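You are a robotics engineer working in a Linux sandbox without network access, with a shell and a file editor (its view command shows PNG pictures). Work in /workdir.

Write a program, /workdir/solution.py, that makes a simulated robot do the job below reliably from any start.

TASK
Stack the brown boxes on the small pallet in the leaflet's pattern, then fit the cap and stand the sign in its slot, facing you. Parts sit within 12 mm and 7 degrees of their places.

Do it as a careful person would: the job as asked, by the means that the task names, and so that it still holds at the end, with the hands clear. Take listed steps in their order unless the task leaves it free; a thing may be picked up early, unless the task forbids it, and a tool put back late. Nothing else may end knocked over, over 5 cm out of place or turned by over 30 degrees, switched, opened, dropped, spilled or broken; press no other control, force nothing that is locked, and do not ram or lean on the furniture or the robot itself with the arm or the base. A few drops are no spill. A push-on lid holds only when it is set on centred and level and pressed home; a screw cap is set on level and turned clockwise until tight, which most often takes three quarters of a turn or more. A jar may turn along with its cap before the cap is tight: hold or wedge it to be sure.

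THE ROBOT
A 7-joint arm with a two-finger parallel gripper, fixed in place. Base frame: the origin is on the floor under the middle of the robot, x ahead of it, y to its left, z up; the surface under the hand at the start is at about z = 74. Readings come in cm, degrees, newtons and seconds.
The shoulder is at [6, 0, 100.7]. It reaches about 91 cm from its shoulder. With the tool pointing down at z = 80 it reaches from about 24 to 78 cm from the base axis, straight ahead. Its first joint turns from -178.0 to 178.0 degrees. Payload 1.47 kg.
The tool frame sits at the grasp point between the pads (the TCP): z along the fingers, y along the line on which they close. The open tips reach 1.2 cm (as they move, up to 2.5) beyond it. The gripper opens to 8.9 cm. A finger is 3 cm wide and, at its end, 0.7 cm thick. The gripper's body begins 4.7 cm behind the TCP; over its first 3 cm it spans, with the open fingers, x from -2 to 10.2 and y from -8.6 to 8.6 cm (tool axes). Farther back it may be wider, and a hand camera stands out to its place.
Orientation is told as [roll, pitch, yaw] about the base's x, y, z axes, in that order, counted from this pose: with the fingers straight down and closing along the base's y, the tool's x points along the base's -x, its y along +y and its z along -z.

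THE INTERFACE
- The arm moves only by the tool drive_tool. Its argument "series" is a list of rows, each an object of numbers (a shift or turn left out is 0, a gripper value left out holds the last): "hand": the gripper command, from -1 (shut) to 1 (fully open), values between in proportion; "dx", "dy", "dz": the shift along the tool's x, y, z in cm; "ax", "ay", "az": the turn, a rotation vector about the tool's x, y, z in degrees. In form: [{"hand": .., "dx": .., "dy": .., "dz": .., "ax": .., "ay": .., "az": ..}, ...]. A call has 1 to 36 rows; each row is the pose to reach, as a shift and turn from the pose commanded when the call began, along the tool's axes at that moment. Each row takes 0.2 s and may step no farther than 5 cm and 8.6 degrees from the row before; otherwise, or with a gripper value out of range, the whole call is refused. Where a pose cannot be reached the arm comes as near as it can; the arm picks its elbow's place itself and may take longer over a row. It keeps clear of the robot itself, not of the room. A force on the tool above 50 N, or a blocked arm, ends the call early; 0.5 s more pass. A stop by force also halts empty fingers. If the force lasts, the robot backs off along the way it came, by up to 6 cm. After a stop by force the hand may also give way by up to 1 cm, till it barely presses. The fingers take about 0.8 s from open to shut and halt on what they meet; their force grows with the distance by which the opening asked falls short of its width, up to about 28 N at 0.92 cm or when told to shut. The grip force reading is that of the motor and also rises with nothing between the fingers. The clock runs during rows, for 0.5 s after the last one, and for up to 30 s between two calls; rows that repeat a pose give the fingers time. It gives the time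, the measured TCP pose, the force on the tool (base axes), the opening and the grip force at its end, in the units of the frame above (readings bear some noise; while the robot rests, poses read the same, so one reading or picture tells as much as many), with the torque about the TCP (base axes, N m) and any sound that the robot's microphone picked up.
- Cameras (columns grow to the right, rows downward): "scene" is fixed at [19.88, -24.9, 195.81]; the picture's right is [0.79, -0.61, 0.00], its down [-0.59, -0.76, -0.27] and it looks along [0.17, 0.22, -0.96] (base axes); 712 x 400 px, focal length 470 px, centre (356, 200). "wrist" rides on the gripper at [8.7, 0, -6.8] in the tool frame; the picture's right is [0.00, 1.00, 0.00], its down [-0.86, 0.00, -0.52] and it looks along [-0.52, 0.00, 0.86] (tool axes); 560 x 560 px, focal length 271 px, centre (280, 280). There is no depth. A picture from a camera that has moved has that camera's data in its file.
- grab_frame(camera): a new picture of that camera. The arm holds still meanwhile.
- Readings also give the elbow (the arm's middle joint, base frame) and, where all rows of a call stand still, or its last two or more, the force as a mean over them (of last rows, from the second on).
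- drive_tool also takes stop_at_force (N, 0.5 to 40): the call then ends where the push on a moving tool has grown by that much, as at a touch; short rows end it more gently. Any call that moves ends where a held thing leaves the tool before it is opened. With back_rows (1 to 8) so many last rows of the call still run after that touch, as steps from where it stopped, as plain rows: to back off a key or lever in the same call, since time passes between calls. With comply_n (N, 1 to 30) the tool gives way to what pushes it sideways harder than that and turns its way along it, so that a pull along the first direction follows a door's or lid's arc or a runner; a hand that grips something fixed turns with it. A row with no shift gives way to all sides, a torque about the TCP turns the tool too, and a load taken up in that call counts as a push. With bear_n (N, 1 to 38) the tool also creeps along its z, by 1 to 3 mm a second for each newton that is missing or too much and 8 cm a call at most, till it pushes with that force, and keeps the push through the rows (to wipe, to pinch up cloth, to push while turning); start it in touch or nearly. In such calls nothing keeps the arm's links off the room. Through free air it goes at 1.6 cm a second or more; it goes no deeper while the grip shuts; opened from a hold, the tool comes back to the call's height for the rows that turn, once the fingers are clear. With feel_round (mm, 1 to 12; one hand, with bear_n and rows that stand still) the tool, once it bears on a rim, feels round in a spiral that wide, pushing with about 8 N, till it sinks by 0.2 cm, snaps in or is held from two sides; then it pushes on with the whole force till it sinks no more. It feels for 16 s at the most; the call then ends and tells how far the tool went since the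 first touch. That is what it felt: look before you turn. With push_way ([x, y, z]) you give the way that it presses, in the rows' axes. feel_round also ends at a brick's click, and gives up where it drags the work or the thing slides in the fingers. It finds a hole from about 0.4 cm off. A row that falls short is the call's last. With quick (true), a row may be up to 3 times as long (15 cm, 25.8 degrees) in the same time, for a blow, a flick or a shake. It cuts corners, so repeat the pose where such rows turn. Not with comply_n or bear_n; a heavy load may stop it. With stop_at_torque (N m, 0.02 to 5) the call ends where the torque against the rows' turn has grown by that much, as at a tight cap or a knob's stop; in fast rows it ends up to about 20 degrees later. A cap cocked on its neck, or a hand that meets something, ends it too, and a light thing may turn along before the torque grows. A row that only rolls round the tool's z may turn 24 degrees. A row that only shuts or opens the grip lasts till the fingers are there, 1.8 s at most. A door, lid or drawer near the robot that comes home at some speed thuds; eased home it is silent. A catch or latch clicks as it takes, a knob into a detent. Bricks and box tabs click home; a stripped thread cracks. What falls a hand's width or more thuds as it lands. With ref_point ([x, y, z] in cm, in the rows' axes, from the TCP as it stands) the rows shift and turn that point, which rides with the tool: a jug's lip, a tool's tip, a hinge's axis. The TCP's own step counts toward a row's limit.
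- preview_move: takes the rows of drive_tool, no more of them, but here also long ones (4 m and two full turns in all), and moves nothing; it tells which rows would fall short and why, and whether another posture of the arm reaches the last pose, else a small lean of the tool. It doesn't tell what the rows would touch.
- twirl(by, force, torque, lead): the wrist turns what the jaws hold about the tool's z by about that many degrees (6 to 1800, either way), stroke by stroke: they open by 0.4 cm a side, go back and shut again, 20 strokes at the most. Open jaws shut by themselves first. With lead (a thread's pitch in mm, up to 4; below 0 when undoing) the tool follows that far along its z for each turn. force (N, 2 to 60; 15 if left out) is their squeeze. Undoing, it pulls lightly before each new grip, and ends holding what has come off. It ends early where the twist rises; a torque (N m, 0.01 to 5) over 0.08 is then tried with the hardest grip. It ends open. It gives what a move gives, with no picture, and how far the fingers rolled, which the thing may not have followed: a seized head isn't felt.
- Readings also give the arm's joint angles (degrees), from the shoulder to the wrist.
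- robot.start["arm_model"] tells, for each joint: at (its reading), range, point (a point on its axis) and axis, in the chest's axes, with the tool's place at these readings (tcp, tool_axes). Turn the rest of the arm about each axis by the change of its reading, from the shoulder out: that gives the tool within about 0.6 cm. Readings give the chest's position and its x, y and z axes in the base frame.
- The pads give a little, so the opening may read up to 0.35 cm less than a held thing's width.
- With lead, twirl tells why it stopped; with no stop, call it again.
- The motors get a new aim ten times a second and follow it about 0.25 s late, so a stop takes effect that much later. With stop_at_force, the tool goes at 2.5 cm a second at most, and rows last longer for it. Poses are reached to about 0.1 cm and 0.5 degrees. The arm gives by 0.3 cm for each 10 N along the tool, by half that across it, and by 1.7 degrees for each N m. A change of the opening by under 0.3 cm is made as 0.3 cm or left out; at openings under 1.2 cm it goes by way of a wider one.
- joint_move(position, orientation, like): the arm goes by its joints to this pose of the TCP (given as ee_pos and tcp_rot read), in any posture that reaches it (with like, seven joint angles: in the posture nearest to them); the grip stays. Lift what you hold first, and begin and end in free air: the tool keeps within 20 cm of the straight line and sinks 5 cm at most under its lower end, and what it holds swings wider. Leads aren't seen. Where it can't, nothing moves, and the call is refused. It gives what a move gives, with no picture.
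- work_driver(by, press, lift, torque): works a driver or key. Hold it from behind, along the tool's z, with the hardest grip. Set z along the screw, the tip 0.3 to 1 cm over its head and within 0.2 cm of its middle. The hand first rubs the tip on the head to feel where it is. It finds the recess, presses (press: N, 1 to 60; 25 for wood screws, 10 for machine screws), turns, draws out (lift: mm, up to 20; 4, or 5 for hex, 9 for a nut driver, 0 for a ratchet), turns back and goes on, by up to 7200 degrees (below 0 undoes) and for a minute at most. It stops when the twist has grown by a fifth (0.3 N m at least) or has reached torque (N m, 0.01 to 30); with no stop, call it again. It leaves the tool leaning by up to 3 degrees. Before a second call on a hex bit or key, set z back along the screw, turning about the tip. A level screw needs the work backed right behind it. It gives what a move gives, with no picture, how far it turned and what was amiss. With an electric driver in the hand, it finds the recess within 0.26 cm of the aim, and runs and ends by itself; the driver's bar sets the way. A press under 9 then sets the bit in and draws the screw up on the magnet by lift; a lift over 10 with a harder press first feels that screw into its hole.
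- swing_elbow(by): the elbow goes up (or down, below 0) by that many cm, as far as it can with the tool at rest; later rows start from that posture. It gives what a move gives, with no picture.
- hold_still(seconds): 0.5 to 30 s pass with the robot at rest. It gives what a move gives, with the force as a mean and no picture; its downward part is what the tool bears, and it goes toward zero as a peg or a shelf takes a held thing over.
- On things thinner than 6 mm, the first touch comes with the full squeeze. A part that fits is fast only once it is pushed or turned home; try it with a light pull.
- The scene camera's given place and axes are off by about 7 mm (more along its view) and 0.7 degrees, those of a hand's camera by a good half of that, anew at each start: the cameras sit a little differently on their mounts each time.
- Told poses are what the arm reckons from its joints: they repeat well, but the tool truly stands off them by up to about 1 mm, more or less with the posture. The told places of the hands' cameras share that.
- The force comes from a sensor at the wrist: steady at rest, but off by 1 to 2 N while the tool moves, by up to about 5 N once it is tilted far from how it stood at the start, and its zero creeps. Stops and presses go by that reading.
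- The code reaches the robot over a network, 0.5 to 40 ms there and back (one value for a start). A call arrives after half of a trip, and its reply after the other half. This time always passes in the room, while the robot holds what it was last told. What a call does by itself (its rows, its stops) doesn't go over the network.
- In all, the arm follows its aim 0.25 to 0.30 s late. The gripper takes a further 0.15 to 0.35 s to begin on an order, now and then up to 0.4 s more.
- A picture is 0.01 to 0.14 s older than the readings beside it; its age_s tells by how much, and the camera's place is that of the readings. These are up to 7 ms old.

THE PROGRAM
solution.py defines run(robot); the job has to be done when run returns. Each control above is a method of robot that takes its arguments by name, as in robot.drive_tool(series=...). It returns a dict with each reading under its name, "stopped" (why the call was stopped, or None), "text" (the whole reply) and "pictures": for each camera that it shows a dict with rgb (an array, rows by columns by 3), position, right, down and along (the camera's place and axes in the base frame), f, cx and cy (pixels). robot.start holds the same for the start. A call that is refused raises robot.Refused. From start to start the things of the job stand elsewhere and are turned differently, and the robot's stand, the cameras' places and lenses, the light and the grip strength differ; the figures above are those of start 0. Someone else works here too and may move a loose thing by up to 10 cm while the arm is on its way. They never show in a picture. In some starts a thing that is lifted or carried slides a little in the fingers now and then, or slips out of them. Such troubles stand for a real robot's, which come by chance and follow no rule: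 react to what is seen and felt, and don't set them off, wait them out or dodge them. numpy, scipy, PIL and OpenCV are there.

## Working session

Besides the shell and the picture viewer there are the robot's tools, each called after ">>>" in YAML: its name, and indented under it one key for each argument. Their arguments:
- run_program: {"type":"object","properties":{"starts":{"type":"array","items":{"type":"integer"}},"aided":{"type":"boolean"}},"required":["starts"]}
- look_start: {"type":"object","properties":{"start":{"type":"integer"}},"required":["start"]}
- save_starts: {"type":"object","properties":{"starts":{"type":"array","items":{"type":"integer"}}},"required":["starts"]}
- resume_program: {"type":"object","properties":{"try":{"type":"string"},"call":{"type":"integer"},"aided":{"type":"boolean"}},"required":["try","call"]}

Start 0 reads:
time: 0.0
ee_pos: [42.58, 29.54, 103.29]
tcp_rot: [0.0, 0.0, 0.0]
wrist_force: [0.0, 0.0, 0.0]
ft_torque: [0.0, 0.0, 0.0]
grip_width: 8.88
finger_force: 0.0
joint angles: [38.4, -1.7, 0.5, 108.0, 0.0, 73.7, -141.1]
elbow: [9.41, 2.79, 130.09]
chest position: [-0.0, 0.0, 100.7]
chest axes: [[1.0, -0.0002, 0.0], [0.0002, 1.0, 0.0], [0.0, 0.0, 1.0]]
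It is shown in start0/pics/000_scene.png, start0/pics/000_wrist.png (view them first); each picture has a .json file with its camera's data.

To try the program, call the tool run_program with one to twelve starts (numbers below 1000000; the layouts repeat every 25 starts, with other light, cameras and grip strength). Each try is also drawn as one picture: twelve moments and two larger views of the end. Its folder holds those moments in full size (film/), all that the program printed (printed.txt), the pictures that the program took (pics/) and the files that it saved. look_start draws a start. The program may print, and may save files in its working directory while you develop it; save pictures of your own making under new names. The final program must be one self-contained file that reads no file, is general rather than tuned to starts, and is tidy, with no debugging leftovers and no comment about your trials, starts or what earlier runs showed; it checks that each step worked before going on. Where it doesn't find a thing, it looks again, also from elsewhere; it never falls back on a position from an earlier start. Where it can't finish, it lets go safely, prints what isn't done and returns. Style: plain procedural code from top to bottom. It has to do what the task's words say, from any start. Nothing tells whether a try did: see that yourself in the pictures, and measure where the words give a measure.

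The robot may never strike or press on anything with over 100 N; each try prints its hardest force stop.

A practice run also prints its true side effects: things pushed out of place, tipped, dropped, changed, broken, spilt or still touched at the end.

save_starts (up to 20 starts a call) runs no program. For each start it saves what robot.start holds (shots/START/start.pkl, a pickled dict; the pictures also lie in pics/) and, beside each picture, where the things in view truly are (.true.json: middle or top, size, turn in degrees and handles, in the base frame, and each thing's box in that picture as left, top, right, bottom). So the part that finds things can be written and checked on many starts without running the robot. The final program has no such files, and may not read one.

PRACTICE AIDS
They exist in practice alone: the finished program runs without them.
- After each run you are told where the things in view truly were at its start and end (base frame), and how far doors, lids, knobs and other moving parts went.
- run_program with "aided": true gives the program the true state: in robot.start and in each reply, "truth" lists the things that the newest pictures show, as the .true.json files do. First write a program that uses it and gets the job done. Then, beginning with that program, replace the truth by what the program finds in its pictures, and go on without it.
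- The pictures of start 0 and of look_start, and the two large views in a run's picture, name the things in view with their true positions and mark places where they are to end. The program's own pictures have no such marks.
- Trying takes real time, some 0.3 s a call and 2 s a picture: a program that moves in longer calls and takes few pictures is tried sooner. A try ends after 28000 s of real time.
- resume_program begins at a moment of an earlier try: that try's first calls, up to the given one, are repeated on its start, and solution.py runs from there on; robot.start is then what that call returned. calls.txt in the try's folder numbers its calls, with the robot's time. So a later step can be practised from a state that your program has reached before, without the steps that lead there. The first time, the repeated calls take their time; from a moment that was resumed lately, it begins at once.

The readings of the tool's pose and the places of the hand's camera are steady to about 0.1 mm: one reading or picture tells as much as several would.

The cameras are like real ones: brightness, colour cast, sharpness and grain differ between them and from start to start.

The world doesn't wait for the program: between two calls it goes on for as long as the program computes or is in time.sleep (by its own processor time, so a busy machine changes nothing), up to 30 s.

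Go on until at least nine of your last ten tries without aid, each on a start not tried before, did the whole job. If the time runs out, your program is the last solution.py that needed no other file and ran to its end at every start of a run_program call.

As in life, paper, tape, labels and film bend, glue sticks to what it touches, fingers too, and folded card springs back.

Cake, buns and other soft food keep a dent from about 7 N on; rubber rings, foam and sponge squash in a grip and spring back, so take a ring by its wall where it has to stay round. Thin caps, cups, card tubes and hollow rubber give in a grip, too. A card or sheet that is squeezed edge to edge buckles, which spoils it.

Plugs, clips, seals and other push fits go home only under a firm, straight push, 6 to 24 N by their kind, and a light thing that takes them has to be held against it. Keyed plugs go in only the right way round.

```bash
cd /workdir; ls -laR . | head -50; cat start0/pics/*.json
```

```text
.:
total 16
drwxr-xr-x  4 agent agent 4096 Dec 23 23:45 .
drwxr-xr-x 22 root  root  4096 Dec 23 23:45 ..
drwxr-xr-x  2 agent agent 4096 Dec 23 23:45 pics
drwxr-xr-x  3 agent agent 4096 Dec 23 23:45 start0

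./pics:
total 8
drwxr-xr-x 2 agent agent 4096 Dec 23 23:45 .
drwxr-xr-x 4 agent agent 4096 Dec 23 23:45 ..

./start0:
total 12
drwxr-xr-x 3 agent agent 4096 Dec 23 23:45 .
drwxr-xr-x 4 agent agent 4096 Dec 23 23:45 ..
drwxr-xr-x 2 agent agent 4096 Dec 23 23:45 pics

./start0/pics:
total 908
drwxr-xr-x 2 agent agent   4096 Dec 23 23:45 .
drwxr-xr-x 3 agent agent   4096 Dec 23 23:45 ..
-rw-r--r-- 1 agent agent    195 Jan  1  1970 000_scene.json
-rw-r--r-- 1 agent agent 457738 Jan  1  1970 000_scene.png
-rw-r--r-- 1 agent agent    193 Jan  1  1970 000_wrist.json
-rw-r--r-- 1 agent agent 451213 Jan  1  1970 000_wrist.png
{"position": [19.88, -24.9, 195.81], "right": [0.7926, -0.6097, 0.0], "down": [-0.5865, -0.7626, -0.2729], "along": [0.1664, 0.2163, -0.962], "f": 469.7, "cx": 356.0, "cy": 200.0, "age_s": 0.036}{"position": [33.98, 29.47, 110.12], "right": [-0.0006, 1.0, 0.0002], "down": [0.8562, 0.0004, 0.5167], "along": [0.5167, 0.0005, -0.8562], "f": 271.0, "cx": 280.0, "cy": 280.0, "age_s": 0.035}
```

View /workdir/start0/pics/000_scene.png

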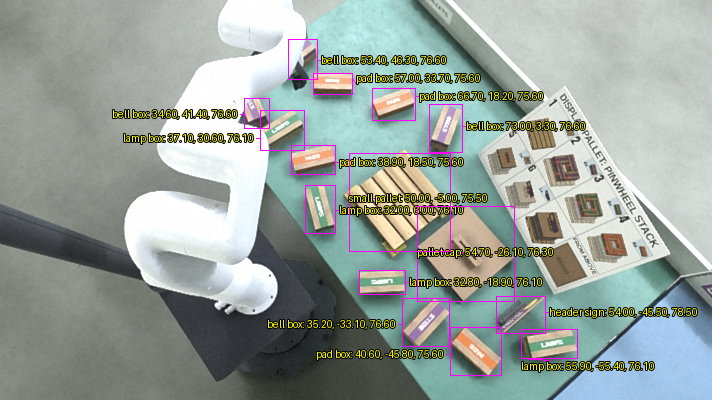

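View /workdir/start0/pics/000_wrist.png

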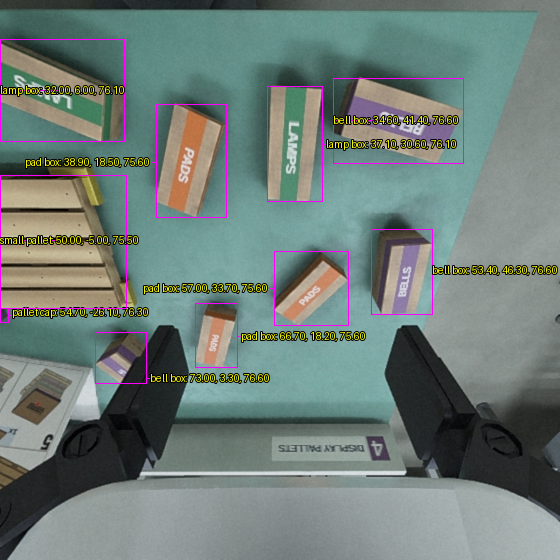

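>>> save_starts:
  starts: [0,1,2,3,4,5,6,7,8,9,10,11,12]

```text
shots/0: start.pkl, pics/000_scene.true.json, pics/000_wrist.true.json
shots/1: start.pkl, pics/000_scene.true.json, pics/000_wrist.true.json
shots/2: start.pkl, pics/000_scene.true.json, pics/000_wrist.true.json
shots/3: start.pkl, pics/000_scene.true.json, pics/000_wrist.true.json
shots/4: start.pkl, pics/000_scene.true.json, pics/000_wrist.true.json
shots/5: start.pkl, pics/000_scene.true.json, pics/000_wrist.true.json
shots/6: start.pkl, pics/000_scene.true.json, pics/000_wrist.true.json
shots/7: start.pkl, pics/000_scene.true.json, pics/000_wrist.true.json
shots/8: start.pkl, pics/000_scene.true.json, pics/000_wrist.true.json
shots/9: start.pkl, pics/000_scene.true.json, pics/000_wrist.true.json
shots/10: start.pkl, pics/000_scene.true.json, pics/000_wrist.true.json
shots/11: start.pkl, pics/000_scene.true.json, pics/000_wrist.true.json
shots/12: start.pkl, pics/000_scene.true.json, pics/000_wrist.true.json
```

>>> look_start:
  start: 1

```text
time: 0.0
ee_pos: [45.99, -5.38, 103.88]
tcp_rot: [0.0, 0.0, 0.1]
wrist_force: [0.0, 0.0, 0.0]
ft_torque: [0.0, 0.0, 0.0]
grip_width: 8.88
finger_force: 0.1
joint angles: [-95.1, -48.6, 61.1, 117.1, 41.1, 91.3, 136.1]
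elbow: [12.4, 19.79, 121.99]
chest position: [0.01, -0.0, 100.71]
chest axes: [[1.0, 0.0004, 0.0], [-0.0004, 1.0, 0.0], [0.0, 0.0, 1.0]]
pictures: runs/002_start1/pics/000_scene.png, runs/002_start1/pics/000_wrist.png
```

```bash
cd /workdir; cat shots/0/pics/000_scene.true.json; echo; python3 -c "
import pickle
d=pickle.load(open('shots/0/start.pkl','rb'))
for k,v in d.items():
    if k!='pictures': print(k,v)
print({k:{a:(b if a!='rgb' else b.shape) for a,b in v.items()} for k,v in d['pictures'].items()})
"; nproc; free -g; python3 -V; pip list 2>/dev/null; ls -R runs
```

```text
{"time_s": 0.0, "things": [{"name": "bell box", "centre": [73.0, 3.3, 76.6], "size": [11.0, 5.0, 5.2], "yaw": -149.0, "tilt": 0, "foot_top_z": [74.0, 79.2], "box": [429, 104, 462, 152]}, {"name": "bell box", "centre": [53.4, 46.3, 76.6], "size": [11.0, 5.0, 5.2], "yaw": -176.0, "tilt": 0, "foot_top_z": [74.0, 79.2], "box": [288, 39, 317, 79]}, {"name": "bell box", "centre": [35.2, -33.1, 76.6], "size": [11.0, 5.0, 5.2], "yaw": 7.0, "tilt": 0, "foot_top_z": [74.0, 79.2], "box": [402, 298, 449, 346]}, {"name": "bell box", "centre": [34.6, 41.4, 76.6], "size": [11.0, 5.0, 5.2], "yaw": -104.0, "tilt": 0, "foot_top_z": [74.0, 79.2], "box": [244, 98, 269, 128]}, {"name": "lamp box", "centre": [32.0, 6.0, 76.1], "size": [11.0, 5.0, 4.2], "yaw": -112.0, "tilt": 0, "foot_top_z": [74.0, 78.2], "box": [305, 185, 335, 233]}, {"name": "lamp box", "centre": [37.1, 30.6, 76.1], "size": [11.0, 5.0, 4.2], "yaw": -3.0, "tilt": 0, "foot_top_z": [74.0, 78.2], "box": [260, 110, 304, 150]}, {"name": "lamp box", "centre": [32.8, -18.9, 76.1], "size": [11.0, 5.0, 4.2], "yaw": 145.0, "tilt": 0, "foot_top_z": [74.0, 78.2], "box": [359, 270, 405, 294]}, {"name": "lamp box", "centre": [55.9, -55.4, 76.1], "size": [11.0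, 5.0, 4.2], "yaw": -28.0, "tilt": 0, "foot_top_z": [74.0, 78.2], "box": [521, 329, 577, 358]}, {"name": "pad box", "centre": [38.9, 18.5, 75.6], "size": [11.0, 5.0, 3.2], "yaw": -23.0, "tilt": 0, "foot_top_z": [74.0, 77.2], "box": [291, 145, 335, 174]}, {"name": "pad box", "centre": [66.7, 18.2, 75.6], "size": [11.0, 5.0, 3.2], "yaw": -16.0, "tilt": 0, "foot_top_z": [74.0, 77.2], "box": [372, 88, 415, 120]}, {"name": "pad box", "centre": [57.0, 33.7, 75.6], "size": [11.0, 5.0, 3.2], "yaw": 141.0, "tilt": 0, "foot_top_z": [74.0, 77.2], "box": [313, 73, 352, 94]}, {"name": "pad box", "centre": [40.6, -45.8, 75.6], "size": [11.0, 5.0, 3.2], "yaw": 100.0, "tilt": 0, "foot_top_z": [74.0, 77.2], "box": [450, 327, 501, 375]}, {"name": "pallet cap", "centre": [54.7, -26.1, 76.3], "size": [17.5, 17.5, 4.7], "yaw": -89.0, "tilt": 0, "foot_top_z": [74.0, 78.7], "box": [417, 206, 514, 301]}, {"name": "header sign", "centre": [54.0, -45.5, 78.5], "size": [13.0, 0.4, 8.2], "yaw": 0.0, "tilt": 0, "foot_top_z": [74.4, 82.6], "box": [496, 296, 545, 333]}, {"name": "small pallet", "centre": [50.0, -5.0, 75.5], "size": [19.0, 19.0, 3.0], "yaw": -90.0, "tilt": 0, "foot_top_z": [74.0, 77.0], "box": [349, 153, 450, 251]}]}
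stopped None
text time: 0.0
ee_pos: [42.58, 29.54, 103.29]
tcp_rot: [0.0, 0.0, 0.0]
wrist_force: [0.0, 0.0, 0.0]
ft_torque: [0.0, 0.0, 0.0]
grip_width: 8.88
finger_force: 0.0
joint angles: [38.4, -1.7, 0.5, 108.0, 0.0, 73.7, -141.1]
elbow: [9.41, 2.79, 130.09]
chest position: [-0.0, 0.0, 100.7]
chest axes: [[1.0, -0.0002, 0.0], [0.0002, 1.0, 0.0], [0.0, 0.0, 1.0]]
time 0.0
ee_pos [42.58, 29.54, 103.29]
tcp_rot [0.0, 0.0, 0.0]
wrist_force [0.0, 0.0, 0.0]
ft_torque [0.0, 0.0, 0.0]
grip_width 8.88
finger_force 0.0
joint angles [38.4, -1.7, 0.5, 108.0, 0.0, 73.7, -141.1]
elbow [9.41, 2.79, 130.09]
chest position [-0.0, 0.0, 100.7]
chest axes [[1.0, -0.0002, 0.0], [0.0002, 1.0, 0.0], [0.0, 0.0, 1.0]]
arm_model {'at': [38.45, -1.69, 0.49, 107.97, 0.0, 73.75, -141.09], 'range': [[-175.0, 175.0], [-116.0, 118.0], [-175.0, 175.0], [-3.0, 181.0], [-175.0, 175.0], [-95.0, 178.0], [-175.0, 175.0]], 'point': [[6.0, 0.0, 0.0], [6.0, 0.0, 0.0], [5.32, -0.54, 29.29], [9.4, 2.76, 29.44], [36.66, 24.79, 27.28], [36.66, 24.79, 27.28], [42.57, 29.56, 17.58]], 'axis': [[0.0, 0.0, 1.0], [-0.6218, 0.7832, 0.0], [-0.0232, -0.0184, 0.9996], [-0.6285, 0.7778, -0.0003], [0.7467, 0.6033, -0.2803], [-0.6285, 0.7778, -0.0003], [-0.0001, -0.0005, -1.0]], 'slides': [False, False, False, False, False, False, False], 'tcp': [42.57, 29.55, 2.6], 'tool_axes': [[-1.0, -0.0006, 0.0001], [-0.0006, 1.0, -0.0005], [-0.0001, -0.0005, -1.0]]}
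{'scene': {'position': array([ 19.88, -24.9 , 195.81]), 'right': array([ 0.7926, -0.6097,  0.    ]), 'down': array([-0.5865, -0.7626, -0.2729]), 'along': array([ 0.1664,  0.2163, -0.962 ]), 'f': 469.7, 'cx': 356.0, 'cy': 200.0, 'age_s': 0.036, 'rgb': (400, 712, 3)}, 'wrist': {'position': array([ 33.98,  29.47, 110.12]), 'right': array([-6.e-04,  1.e+00,  2.e-04]), 'down': array([8.562e-01, 4.000e-04, 5.167e-01]), 'along': array([ 5.167e-01,  5.000e-04, -8.562e-01]), 'f': 271.0, 'cx': 280.0, 'cy': 280.0, 'age_s': 0.035, 'rgb': (560, 560, 3)}}
2
               total        used        free      shared  buff/cache   available
Mem:               3           0           3           0           0           3
Swap:              0           0           0
Python 3.13.15
runs:
002_start1

runs/002_start1:
pics

runs/002_start1/pics:
000_scene.json
000_scene.png
000_wrist.json
000_wrist.png
```

View /workdir/runs/002_start1/pics/000_scene.png

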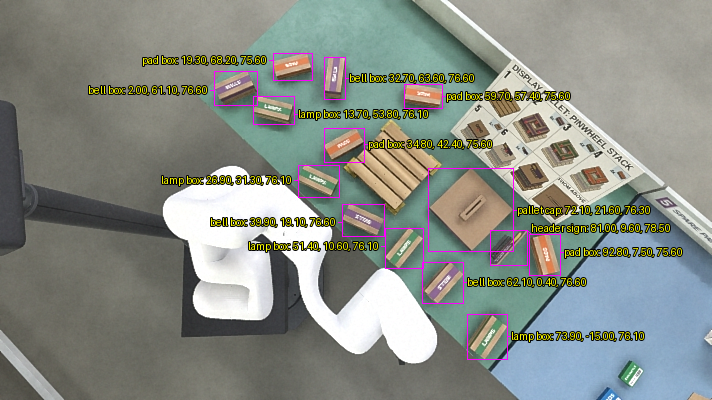

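View /workdir/runs/002_start1/pics/000_wrist.png

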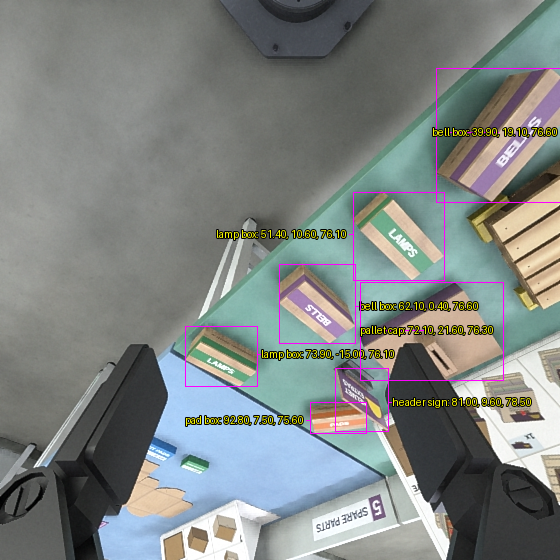

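>>> save_starts:
  starts: [13,14,15,16,17,18,19,20,21,22,23,24]

```text
shots/13: start.pkl, pics/000_scene.true.json, pics/000_wrist.true.json
shots/14: start.pkl, pics/000_scene.true.json, pics/000_wrist.true.json
shots/15: start.pkl, pics/000_scene.true.json, pics/000_wrist.true.json
shots/16: start.pkl, pics/000_scene.true.json, pics/000_wrist.true.json
shots/17: start.pkl, pics/000_scene.true.json, pics/000_wrist.true.json
shots/18: start.pkl, pics/000_scene.true.json, pics/000_wrist.true.json
shots/19: start.pkl, pics/000_scene.true.json, pics/000_wrist.true.json
shots/20: start.pkl, pics/000_scene.true.json, pics/000_wrist.true.json
shots/21: start.pkl, pics/000_scene.true.json, pics/000_wrist.true.json
shots/22: start.pkl, pics/000_scene.true.json, pics/000_wrist.true.json
shots/23: start.pkl, pics/000_scene.true.json, pics/000_wrist.true.json
shots/24: start.pkl, pics/000_scene.true.json, pics/000_wrist.true.json
```

```bash
cd /workdir; cat > survey.py <<'E'
import pickle,json,numpy as np
from PIL import Image
for s in range(25):
    d=pickle.load(open(f'shots/{s}/start.pkl','rb'))
    T=json.load(open(f'shots/{s}/pics/000_scene.true.json'))['things']
    W=json.load(open(f'shots/{s}/pics/000_wrist.true.json'))['things']
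    c=d['pictures']['scene']
    print('==',s,d['ee_pos'],d['tcp_rot'],d['joint angles'],d['chest position'],'cam',c['position'],c['along'],c['f'],c['rgb'].shape,d['pictures']['wrist']['f'])
    for t in T:
        p=t.get('centre',t.get('top'))
        print('   ',t['name'],p,t['size'],t['yaw'],t['tilt'],t['foot_top_z'],'r=%.1f'%np.hypot(p[0]-6,p[1]))
E
python3 survey.py > survey.txt; head -70 survey.txt; grep == survey.txt; python3 -c "
import cv2,scipy,numpy;print(cv2.__version__,scipy.__version__,numpy.__version__)"; python3 -c "import matplotlib"; python3 -c "import torch"; python3 -c "import sklearn"
```

```text
== 0 [42.58, 29.54, 103.29] [0.0, 0.0, 0.0] [38.4, -1.7, 0.5, 108.0, 0.0, 73.7, -141.1] [-0.0, 0.0, 100.7] cam [ 19.88 -24.9  195.81] [ 0.1664  0.2163 -0.962 ] 469.7 (400, 712, 3) 271.0
    bell box [73.0, 3.3, 76.6] [11.0, 5.0, 5.2] -149.0 0 [74.0, 79.2] r=67.1
    bell box [53.4, 46.3, 76.6] [11.0, 5.0, 5.2] -176.0 0 [74.0, 79.2] r=66.3
    bell box [35.2, -33.1, 76.6] [11.0, 5.0, 5.2] 7.0 0 [74.0, 79.2] r=44.1
    bell box [34.6, 41.4, 76.6] [11.0, 5.0, 5.2] -104.0 0 [74.0, 79.2] r=50.3
    lamp box [32.0, 6.0, 76.1] [11.0, 5.0, 4.2] -112.0 0 [74.0, 78.2] r=26.7
    lamp box [37.1, 30.6, 76.1] [11.0, 5.0, 4.2] -3.0 0 [74.0, 78.2] r=43.6
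    lamp box [32.8, -18.9, 76.1] [11.0, 5.0, 4.2] 145.0 0 [74.0, 78.2] r=32.8
    lamp box [55.9, -55.4, 76.1] [11.0, 5.0, 4.2] -28.0 0 [74.0, 78.2] r=74.6
    pad box [38.9, 18.5, 75.6] [11.0, 5.0, 3.2] -23.0 0 [74.0, 77.2] r=37.7
    pad box [66.7, 18.2, 75.6] [11.0, 5.0, 3.2] -16.0 0 [74.0, 77.2] r=63.4
    pad box [57.0, 33.7, 75.6] [11.0, 5.0, 3.2] 141.0 0 [74.0, 77.2] r=61.1
    pad box [40.6, -45.8, 75.6] [11.0, 5.0, 3.2] 100.0 0 [74.0, 77.2] r=57.4
    pallet cap [54.7, -26.1, 76.3] [17.5, 17.5, 4.7] -89.0 0 [74.0, 78.7] r=55.3
    header sign [54.0, -45.5, 78.5] [13.0, 0.4, 8.2] 0.0 0 [74.4, 82.6] r=66.1
    small pallet [50.0, -5.0, 75.5] [19.0, 19.0, 3.0] -90.0 0 [74.0, 77.0] r=44.3
== 1 [45.99, -5.38, 103.88] [0.0, 0.0, 0.1] [-95.1, -48.6, 61.1, 117.1, 41.1, 91.3, 136.1] [0.01, -0.0, 100.71] cam [ 36.75   7.06 197.67] [ 0.0047  0.1613 -0.9869] 417.4 (400, 712, 3) 271.0
    bell box [39.9, 19.1, 76.6] [11.0, 5.0, 5.2] 154.0 0 [74.0, 79.2] r=38.9
    bell box [32.7, 63.6, 76.6] [11.0, 5.0, 5.2] 82.0 0 [74.0, 79.2] r=69.0
    bell box [62.1, 0.4, 76.6] [11.0, 5.0, 5.2] -135.0 0 [74.0, 79.2] r=56.1
    bell box [2.0, 61.1, 76.6] [11.0, 5.0, 5.2] 23.0 0 [74.0, 79.2] r=61.2
    lamp box [26.9, 31.3, 76.1] [11.0, 5.0, 4.2] -27.0 0 [74.0, 78.2] r=37.6
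    lamp box [13.7, 53.8, 76.1] [11.0, 5.0, 4.2] -16.0 0 [74.0, 78.2] r=54.3
    lamp box [51.4, 10.6, 76.1] [11.0, 5.0, 4.2] 49.0 0 [74.0, 78.2] r=46.6
    lamp box [73.9, -15.0, 76.1] [11.0, 5.0, 4.2] 51.0 0 [74.0, 78.2] r=69.5
    pad box [34.8, 42.4, 75.6] [11.0, 5.0, 3.2] 28.0 0 [74.0, 77.2] r=51.3
    pad box [59.7, 57.4, 75.6] [11.0, 5.0, 3.2] 169.0 0 [74.0, 77.2] r=78.6
    pad box [19.3, 68.2, 75.6] [11.0, 5.0, 3.2] -166.0 0 [74.0, 77.2] r=69.5
    pad box [92.8, 7.5, 75.6] [11.0, 5.0, 3.2] 101.0 0 [74.0, 77.2] r=87.1
    pallet cap [72.1, 21.6, 76.3] [17.5, 17.5, 4.7] -138.0 0 [74.0, 78.7] r=69.5
    header sign [81.0, 9.6, 78.5] [13.0, 0.4, 8.2] 45.0 0 [74.4, 82.6] r=75.6
== 2 [49.11, -3.53, 102.69] [0.0, 0.0, 0.0] [81.6, -36.6, -67.9, 114.5, -33.8, 82.6, -156.6] [-0.01, -0.0, 100.7] cam [  6.23  -5.62 190.06] [ 0.3063 -0.0202 -0.9517] 527.2 (400, 712, 3) 271.0
    bell box [37.2, 3.2, 76.6] [11.0, 5.0, 5.2] 11.0 0 [74.0, 79.2] r=31.4
    bell box [50.9, 20.0, 76.6] [11.0, 5.0, 5.2] -177.0 0 [74.0, 79.2] r=49.2
    bell box [31.4, -31.1, 76.6] [11.0, 5.0, 5.2] 60.0 0 [74.0, 79.2] r=40.2
    bell box [35.3, 37.0, 76.6] [11.0, 5.0, 5.2] 68.0 0 [74.0, 79.2] r=47.2
    lamp box [65.8, 4.3, 76.1] [11.0, 5.0, 4.2] -177.0 0 [74.0, 78.2] r=60.0
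    lamp box [36.5, 22.6, 76.1] [11.0, 5.0, 4.2] -102.0 0 [74.0, 78.2] r=38.0
    lamp box [32.9, -8.7, 76.1] [11.0, 5.0, 4.2] -90.0 0 [74.0, 78.2] r=28.3
    lamp box [41.3, -65.1, 76.1] [11.0, 5.0, 4.2] -168.0 0 [74.0, 78.2] r=74.1
    pad box [34.3, 11.0, 75.6] [11.0, 5.0, 3.2] 3.0 0 [74.0, 77.2] r=30.4
    pad box [50.8, 4.3, 75.6] [11.0, 5.0, 3.2] 20.0 0 [74.0, 77.2] r=45.0
    pad box [63.3, 25.5, 75.6] [11.0, 5.0, 3.2] 105.0 0 [74.0, 77.2] r=62.7
    pad box [35.8, -45.9, 75.6] [11.0, 5.0, 3.2] -28.0 0 [74.0, 77.2] r=54.7
    pallet cap [53.1, -41.8, 76.3] [17.5, 17.5, 4.7] -95.0 0 [74.0, 78.7] r=63.0
    header sign [54.0, -55.5, 78.5] [13.0, 0.4, 8.2] 0.0 0 [74.4, 82.6] r=73.4
    small pallet [50.0, -15.0, 75.5] [19.0, 19.0, 3.0] -90.0 0 [74.0, 77.0] r=46.5
== 3 [48.31, -2.86, 102.75] [0.0, 0.0, -0.1] [81.3, -38.6, -65.8, 115.9, -35.0, 83.6, -154.3] [0.0, 0.01, 100.69] cam [ -2.41  -8.2  228.02] [ 2.981e-01  4.000e-04 -9.545e-01] 549.5 (400, 712, 3) 271.0
    bell box [37.4, 4.9, 76.6] [11.0, 5.0, 5.2] -12.0 0 [74.0, 79.2] r=31.8
    bell box [62.2, 24.9, 76.6] [11.0, 5.0, 5.2] 7.0 0 [74.0, 79.2] r=61.5
    bell box [32.3, -6.5, 76.6] [11.0, 5.0, 5.2] -75.0 0 [74.0, 79.2] r=27.1
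    bell box [43.7, 37.1, 76.6] [11.0, 5.0, 5.2] 119.0 0 [74.0, 79.2] r=52.9
    lamp box [53.0, 7.3, 76.1] [11.0, 5.0, 4.2] 20.0 0 [74.0, 78.2] r=47.6
    lamp box [36.3, 25.0, 76.1] [11.0, 5.0, 4.2] 7.0 0 [74.0, 78.2] r=39.3
    lamp box [34.3, -36.5, 76.1] [11.0, 5.0, 4.2] -30.0 0 [74.0, 78.2] r=46.2
    lamp box [36.4, -60.3, 76.1] [11.0, 5.0, 4.2] -40.0 0 [74.0, 78.2] r=67.5
    pad box [38.1, 15.1, 75.6] [11.0, 5.0, 3.2] -33.0 0 [74.0, 77.2] r=35.5
    pad box [57.3, 16.4, 75.6] [11.0, 5.0, 3.2] -4.0 0 [74.0, 77.2] r=53.9
    pad box [63.9, 39.8, 75.6] [11.0, 5.0, 3.2] 123.0 0 [74.0, 77.2] r=70.3
    pad box [59.9, -60.2, 75.6] [11.0, 5.0, 3.2] -156.0 0 [74.0, 77.2] r=80.8
    pallet cap [53.8, -33.0, 76.3] [17.5, 17.5, 4.7] -95.0 0 [74.0, 78.7] r=58.1
    header sign [54.0, -50.5, 78.5] [13.0, 0.4, 8.2] 0.0 0 [74.4, 82.6] r=69.7
    small pallet [50.0, -10.0, 75.5] [19.0, 19.0, 3.0] -90.0 0 [74.0, 77.0] r=45.1
    leaflet [80.4, -27.8, 87.3] [42.0, 19.3, 26.5] -95.0 0 [74.0, 100.5] r=79.4
== 4 [37.43, 11.46, 107.59] [0.0, 0.0, 0.0] [74.3, -38.8, -37.9, 124.2, -22.6, 88.3, -136.2] [-0.01, 0.01, 100.7] cam [ 11.61  26.03 224.32] [ 0.2302 -0.1893 -0.9546] 462.4 (400, 712, 3) 271.0
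    bell box [30.7, -13.5, 76.6] [11.0, 5.0, 5.2] -5.0 0 [74.0, 79.2] r=28.1
    bell box [40.2, 6.4, 76.6] [11.0, 5.0, 5.2] 16.0 0 [74.0, 79.2] r=34.8
    bell box [33.3, -38.0, 76.6] [11.0, 5.0, 5.2] 2.0 0 [74.0, 79.2] r=46.8
    bell box [39.9, 34.3, 76.6] [11.0, 5.0, 5.2] 146.0 0 [74.0, 79.2] r=48.2
    lamp box [69.1, 32.2, 76.1] [11.0, 5.0, 4.2] 116.0 0 [74.0, 78.2] r=70.8
== 0 [42.58, 29.54, 103.29] [0.0, 0.0, 0.0] [38.4, -1.7, 0.5, 108.0, 0.0, 73.7, -141.1] [-0.0, 0.0, 100.7] cam [ 19.88 -24.9  195.81] [ 0.1664  0.2163 -0.962 ] 469.7 (400, 712, 3) 271.0
== 1 [45.99, -5.38, 103.88] [0.0, 0.0, 0.1] [-95.1, -48.6, 61.1, 117.1, 41.1, 91.3, 136.1] [0.01, -0.0, 100.71] cam [ 36.75   7.06 197.67] [ 0.0047  0.1613 -0.9869] 417.4 (400, 712, 3) 271.0
== 2 [49.11, -3.53, 102.69] [0.0, 0.0, 0.0] [81.6, -36.6, -67.9, 114.5, -33.8, 82.6, -156.6] [-0.01, -0.0, 100.7] cam [  6.23  -5.62 190.06] [ 0.3063 -0.0202 -0.9517] 527.2 (400, 712, 3) 271.0
== 3 [48.31, -2.86, 102.75] [0.0, 0.0, -0.1] [81.3, -38.6, -65.8, 115.9, -35.0, 83.6, -154.3] [0.0, 0.01, 100.69] cam [ -2.41  -8.2  228.02] [ 2.981e-01  4.000e-04 -9.545e-01] 549.5 (400, 712, 3) 271.0
== 4 [37.43, 11.46, 107.59] [0.0, 0.0, 0.0] [74.3, -38.8, -37.9, 124.2, -22.6, 88.3, -136.2] [-0.01, 0.01, 100.7] cam [ 11.61  26.03 224.32] [ 0.2302 -0.1893 -0.9546] 462.4 (400, 712, 3) 271.0
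== 5 [42.59, 17.35, 105.14] [0.0, 0.0, 0.0] [80.2, -22.2, -45.9, 117.6, -16.1, 78.7, -140.3] [-0.01, -0.02, 100.7] cam [ 20.34   3.4  192.55] [ 0.1818 -0.0317 -0.9828] 453.9 (400, 712, 3) 271.0
== 6 [44.93, -11.24, 100.33] [0.0, 0.0, 0.0] [-100.3, -45.5, 64.0, 122.2, 40.2, 83.7, 129.6] [0.01, 0.01, 100.69] cam [  6.75  16.43 223.58] [ 0.2633 -0.1307 -0.9558] 549.5 (400, 712, 3) 271.0
== 7 [18.93, 36.84, 103.53] [0.0, 0.0, 0.0] [71.5, -17.2, -0.8, 123.2, -0.2, 73.9, -109.1] [-0.0, 0.01, 100.7] cam [ 20.33  32.44 190.81] [ 0.1373  0.0544 -0.989 ] 367.4 (400, 712, 3) 271.0
== 8 [31.91, 33.64, 98.89] [0.1, 0.0, -0.1] [51.9, -9.3, 0.5, 123.4, 0.1, 65.9, -127.6] [0.0, 0.01, 100.7] cam [ 32.64  -4.56 200.63] [ 0.1064  0.0685 -0.992 ] 492.4 (400, 712, 3) 271.0
== 9 [28.91, 32.65, 106.55] [0.0, 0.0, 0.0] [54.1, -15.6, 0.7, 116.8, 0.2, 78.7, -125.2] [-0.02, -0.0, 100.7] cam [ 20.16 -22.27 191.82] [ 0.1881  0.252  -0.9493] 399.0 (400, 712, 3) 271.0
== 10 [38.55, 17.99, 100.41] [0.4, 0.0, -0.1] [68.0, -25.0, -33.8, 130.8, -14.0, 70.7, -138.5] [0.0, -0.01, 100.7] cam [ 21.92 -12.57 192.56] [ 0.168   0.4043 -0.8991] 549.5 (400, 712, 3) 271.0
== 11 [47.85, 20.78, 100.17] [0.0, 0.1, 0.0] [94.6, -4.2, -66.6, 113.0, -4.0, 68.8, -150.4] [0.01, 0.02, 100.69] cam [  7.24   5.71 226.49] [ 0.2448  0.1597 -0.9563] 549.5 (400, 712, 3) 271.0
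== 12 [46.07, -5.06, 105.4] [-0.1, 0.0, 0.0] [-93.3, -46.0, 60.1, 115.0, 38.6, 91.7, 138.5] [-0.0, 0.0, 100.7] cam [ 31.08  16.49 189.47] [ 0.1226  0.056  -0.9909] 364.1 (400, 712, 3) 271.0
== 13 [38.34, 28.47, 109.38] [0.0, 0.0, 0.1] [41.7, -9.1, -0.3, 105.9, -0.1, 83.2, -138.6] [0.0, 0.02, 100.71] cam [ 11.95  10.25 225.78] [ 0.2627 -0.0069 -0.9648] 549.5 (400, 712, 3) 271.0
== 14 [43.71, 30.68, 100.88] [0.0, 0.0, 0.0] [36.9, 1.8, 2.3, 108.0, -0.1, 70.2, -140.8] [-0.0, -0.0, 100.69] cam [ 15.11 -47.44 189.03] [ 0.2474  0.2032 -0.9474] 451.0 (400, 712, 3) 271.0
== 15 [42.32, 13.74, 105.27] [0.0, -0.1, -0.1] [91.9, -36.2, -53.7, 119.2, -28.6, 84.9, -133.0] [-0.0, 0.01, 100.7] cam [ 20.7  -90.16 144.95] [ 0.2657  0.7317 -0.6277] 439.8 (400, 712, 3) 271.0
== 16 [8.74, 45.37, 104.84] [0.0, 0.0, 0.1] [85.5, -4.8, 1.1, 108.9, 0.1, 76.0, -93.6] [-0.01, -0.01, 100.71] cam [ 71.58 -41.54 152.07] [-0.1962  0.6823 -0.7043] 424.3 (400, 712, 3) 271.0
== 17 [40.29, 22.76, 108.04] [0.0, 0.0, 0.1] [48.8, -13.4, -13.3, 112.0, -3.1, 81.0, -143.7] [0.0, 0.0, 100.7] cam [  3.55   8.7  224.99] [ 0.2211  0.1694 -0.9604] 549.5 (400, 712, 3) 271.0
== 18 [38.49, 25.71, 105.87] [0.0, 0.0, 0.1] [41.9, -12.7, -3.2, 115.2, -0.7, 77.5, -141.1] [-0.01, 0.01, 100.69] cam [ 28.41  -7.17 226.93] [ 0.0781  0.266  -0.9608] 549.5 (400, 712, 3) 271.0
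== 19 [46.27, 1.35, 105.7] [0.0, 0.0, -0.1] [88.3, -46.4, -59.7, 114.6, -38.7, 92.5, -143.4] [0.0, -0.02, 100.69] cam [ -9.1    2.69 224.46] [ 0.3045 -0.1767 -0.936 ] 549.5 (400, 712, 3) 271.0
== 20 [32.96, 14.2, 105.88] [-0.1, 0.1, 0.2] [63.0, -38.8, -25.0, 131.9, -15.4, 84.5, -135.6] [0.01, 0.01, 100.7] cam [ 2.8740e+01 -9.0000e-02  1.9354e+02] [ 0.0822  0.2905 -0.9533] 470.4 (400, 712, 3) 271.0
== 21 [38.53, 10.63, 107.67] [0.0, 0.0, -0.1] [71.7, -36.7, -38.2, 123.1, -21.7, 87.6, -139.5] [0.0, -0.0, 100.7] cam [ 15.16  11.16 227.08] [ 0.2294 -0.0692 -0.9709] 523.7 (400, 712, 3) 271.0
== 22 [43.47, 30.09, 100.82] [0.0, 0.0, 0.0] [38.1, 0.7, 0.7, 109.3, 0.0, 70.0, -141.2] [0.0, -0.01, 100.69] cam [ 16.63 -25.29 190.03] [ 0.2002  0.2198 -0.9548] 386.4 (400, 712, 3) 271.0
== 23 [44.54, -12.56, 99.9] [0.0, 0.0, 0.0] [-103.0, -46.6, 64.6, 122.6, 41.3, 83.8, 126.9] [0.0, 0.01, 100.71] cam [ 26.16 -12.48 191.71] [ 0.1747  0.172  -0.9695] 441.6 (400, 712, 3) 271.0
== 24 [37.66, -10.76, 108.64] [0.0, 0.0, 0.0] [-91.9, -49.6, 45.1, 121.0, 33.0, 97.3, 125.9] [0.01, 0.0, 100.69] cam [ 26.12   1.21 191.84] [ 0.2124  0.0392 -0.9764] 549.5 (400, 712, 3) 271.0
4.12.0 1.16.1 2.3.5Traceback (most recent call last):
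  File "<string>", line 1, in <module>
    import matplotlib
ModuleNotFoundError: No module named 'matplotlib'
Traceback (most recent call last):
  File "<string>", line 1, in <module>
    import torch
ModuleNotFoundError: No module named 'torch'
Traceback (most recent call last):
  File "<string>", line 1, in <module>
    import sklearn
ModuleNotFoundError: No module named 'sklearn'
```

```bash
cd /workdir; python3 -c "
import pickle,numpy as np
from PIL import Image
for k in range(0,25,6):
    ims=[pickle.load(open(f'shots/{s%25}/start.pkl','rb'))['pictures']['scene']['rgb'] for s in range(k,k+6)]
    Image.fromarray(np.vstack([np.hstack(ims[i:i+2]) for i in (0,2,4)])).save(f'pics/sheet{k}.png')
"
```

```text
(no output)
```

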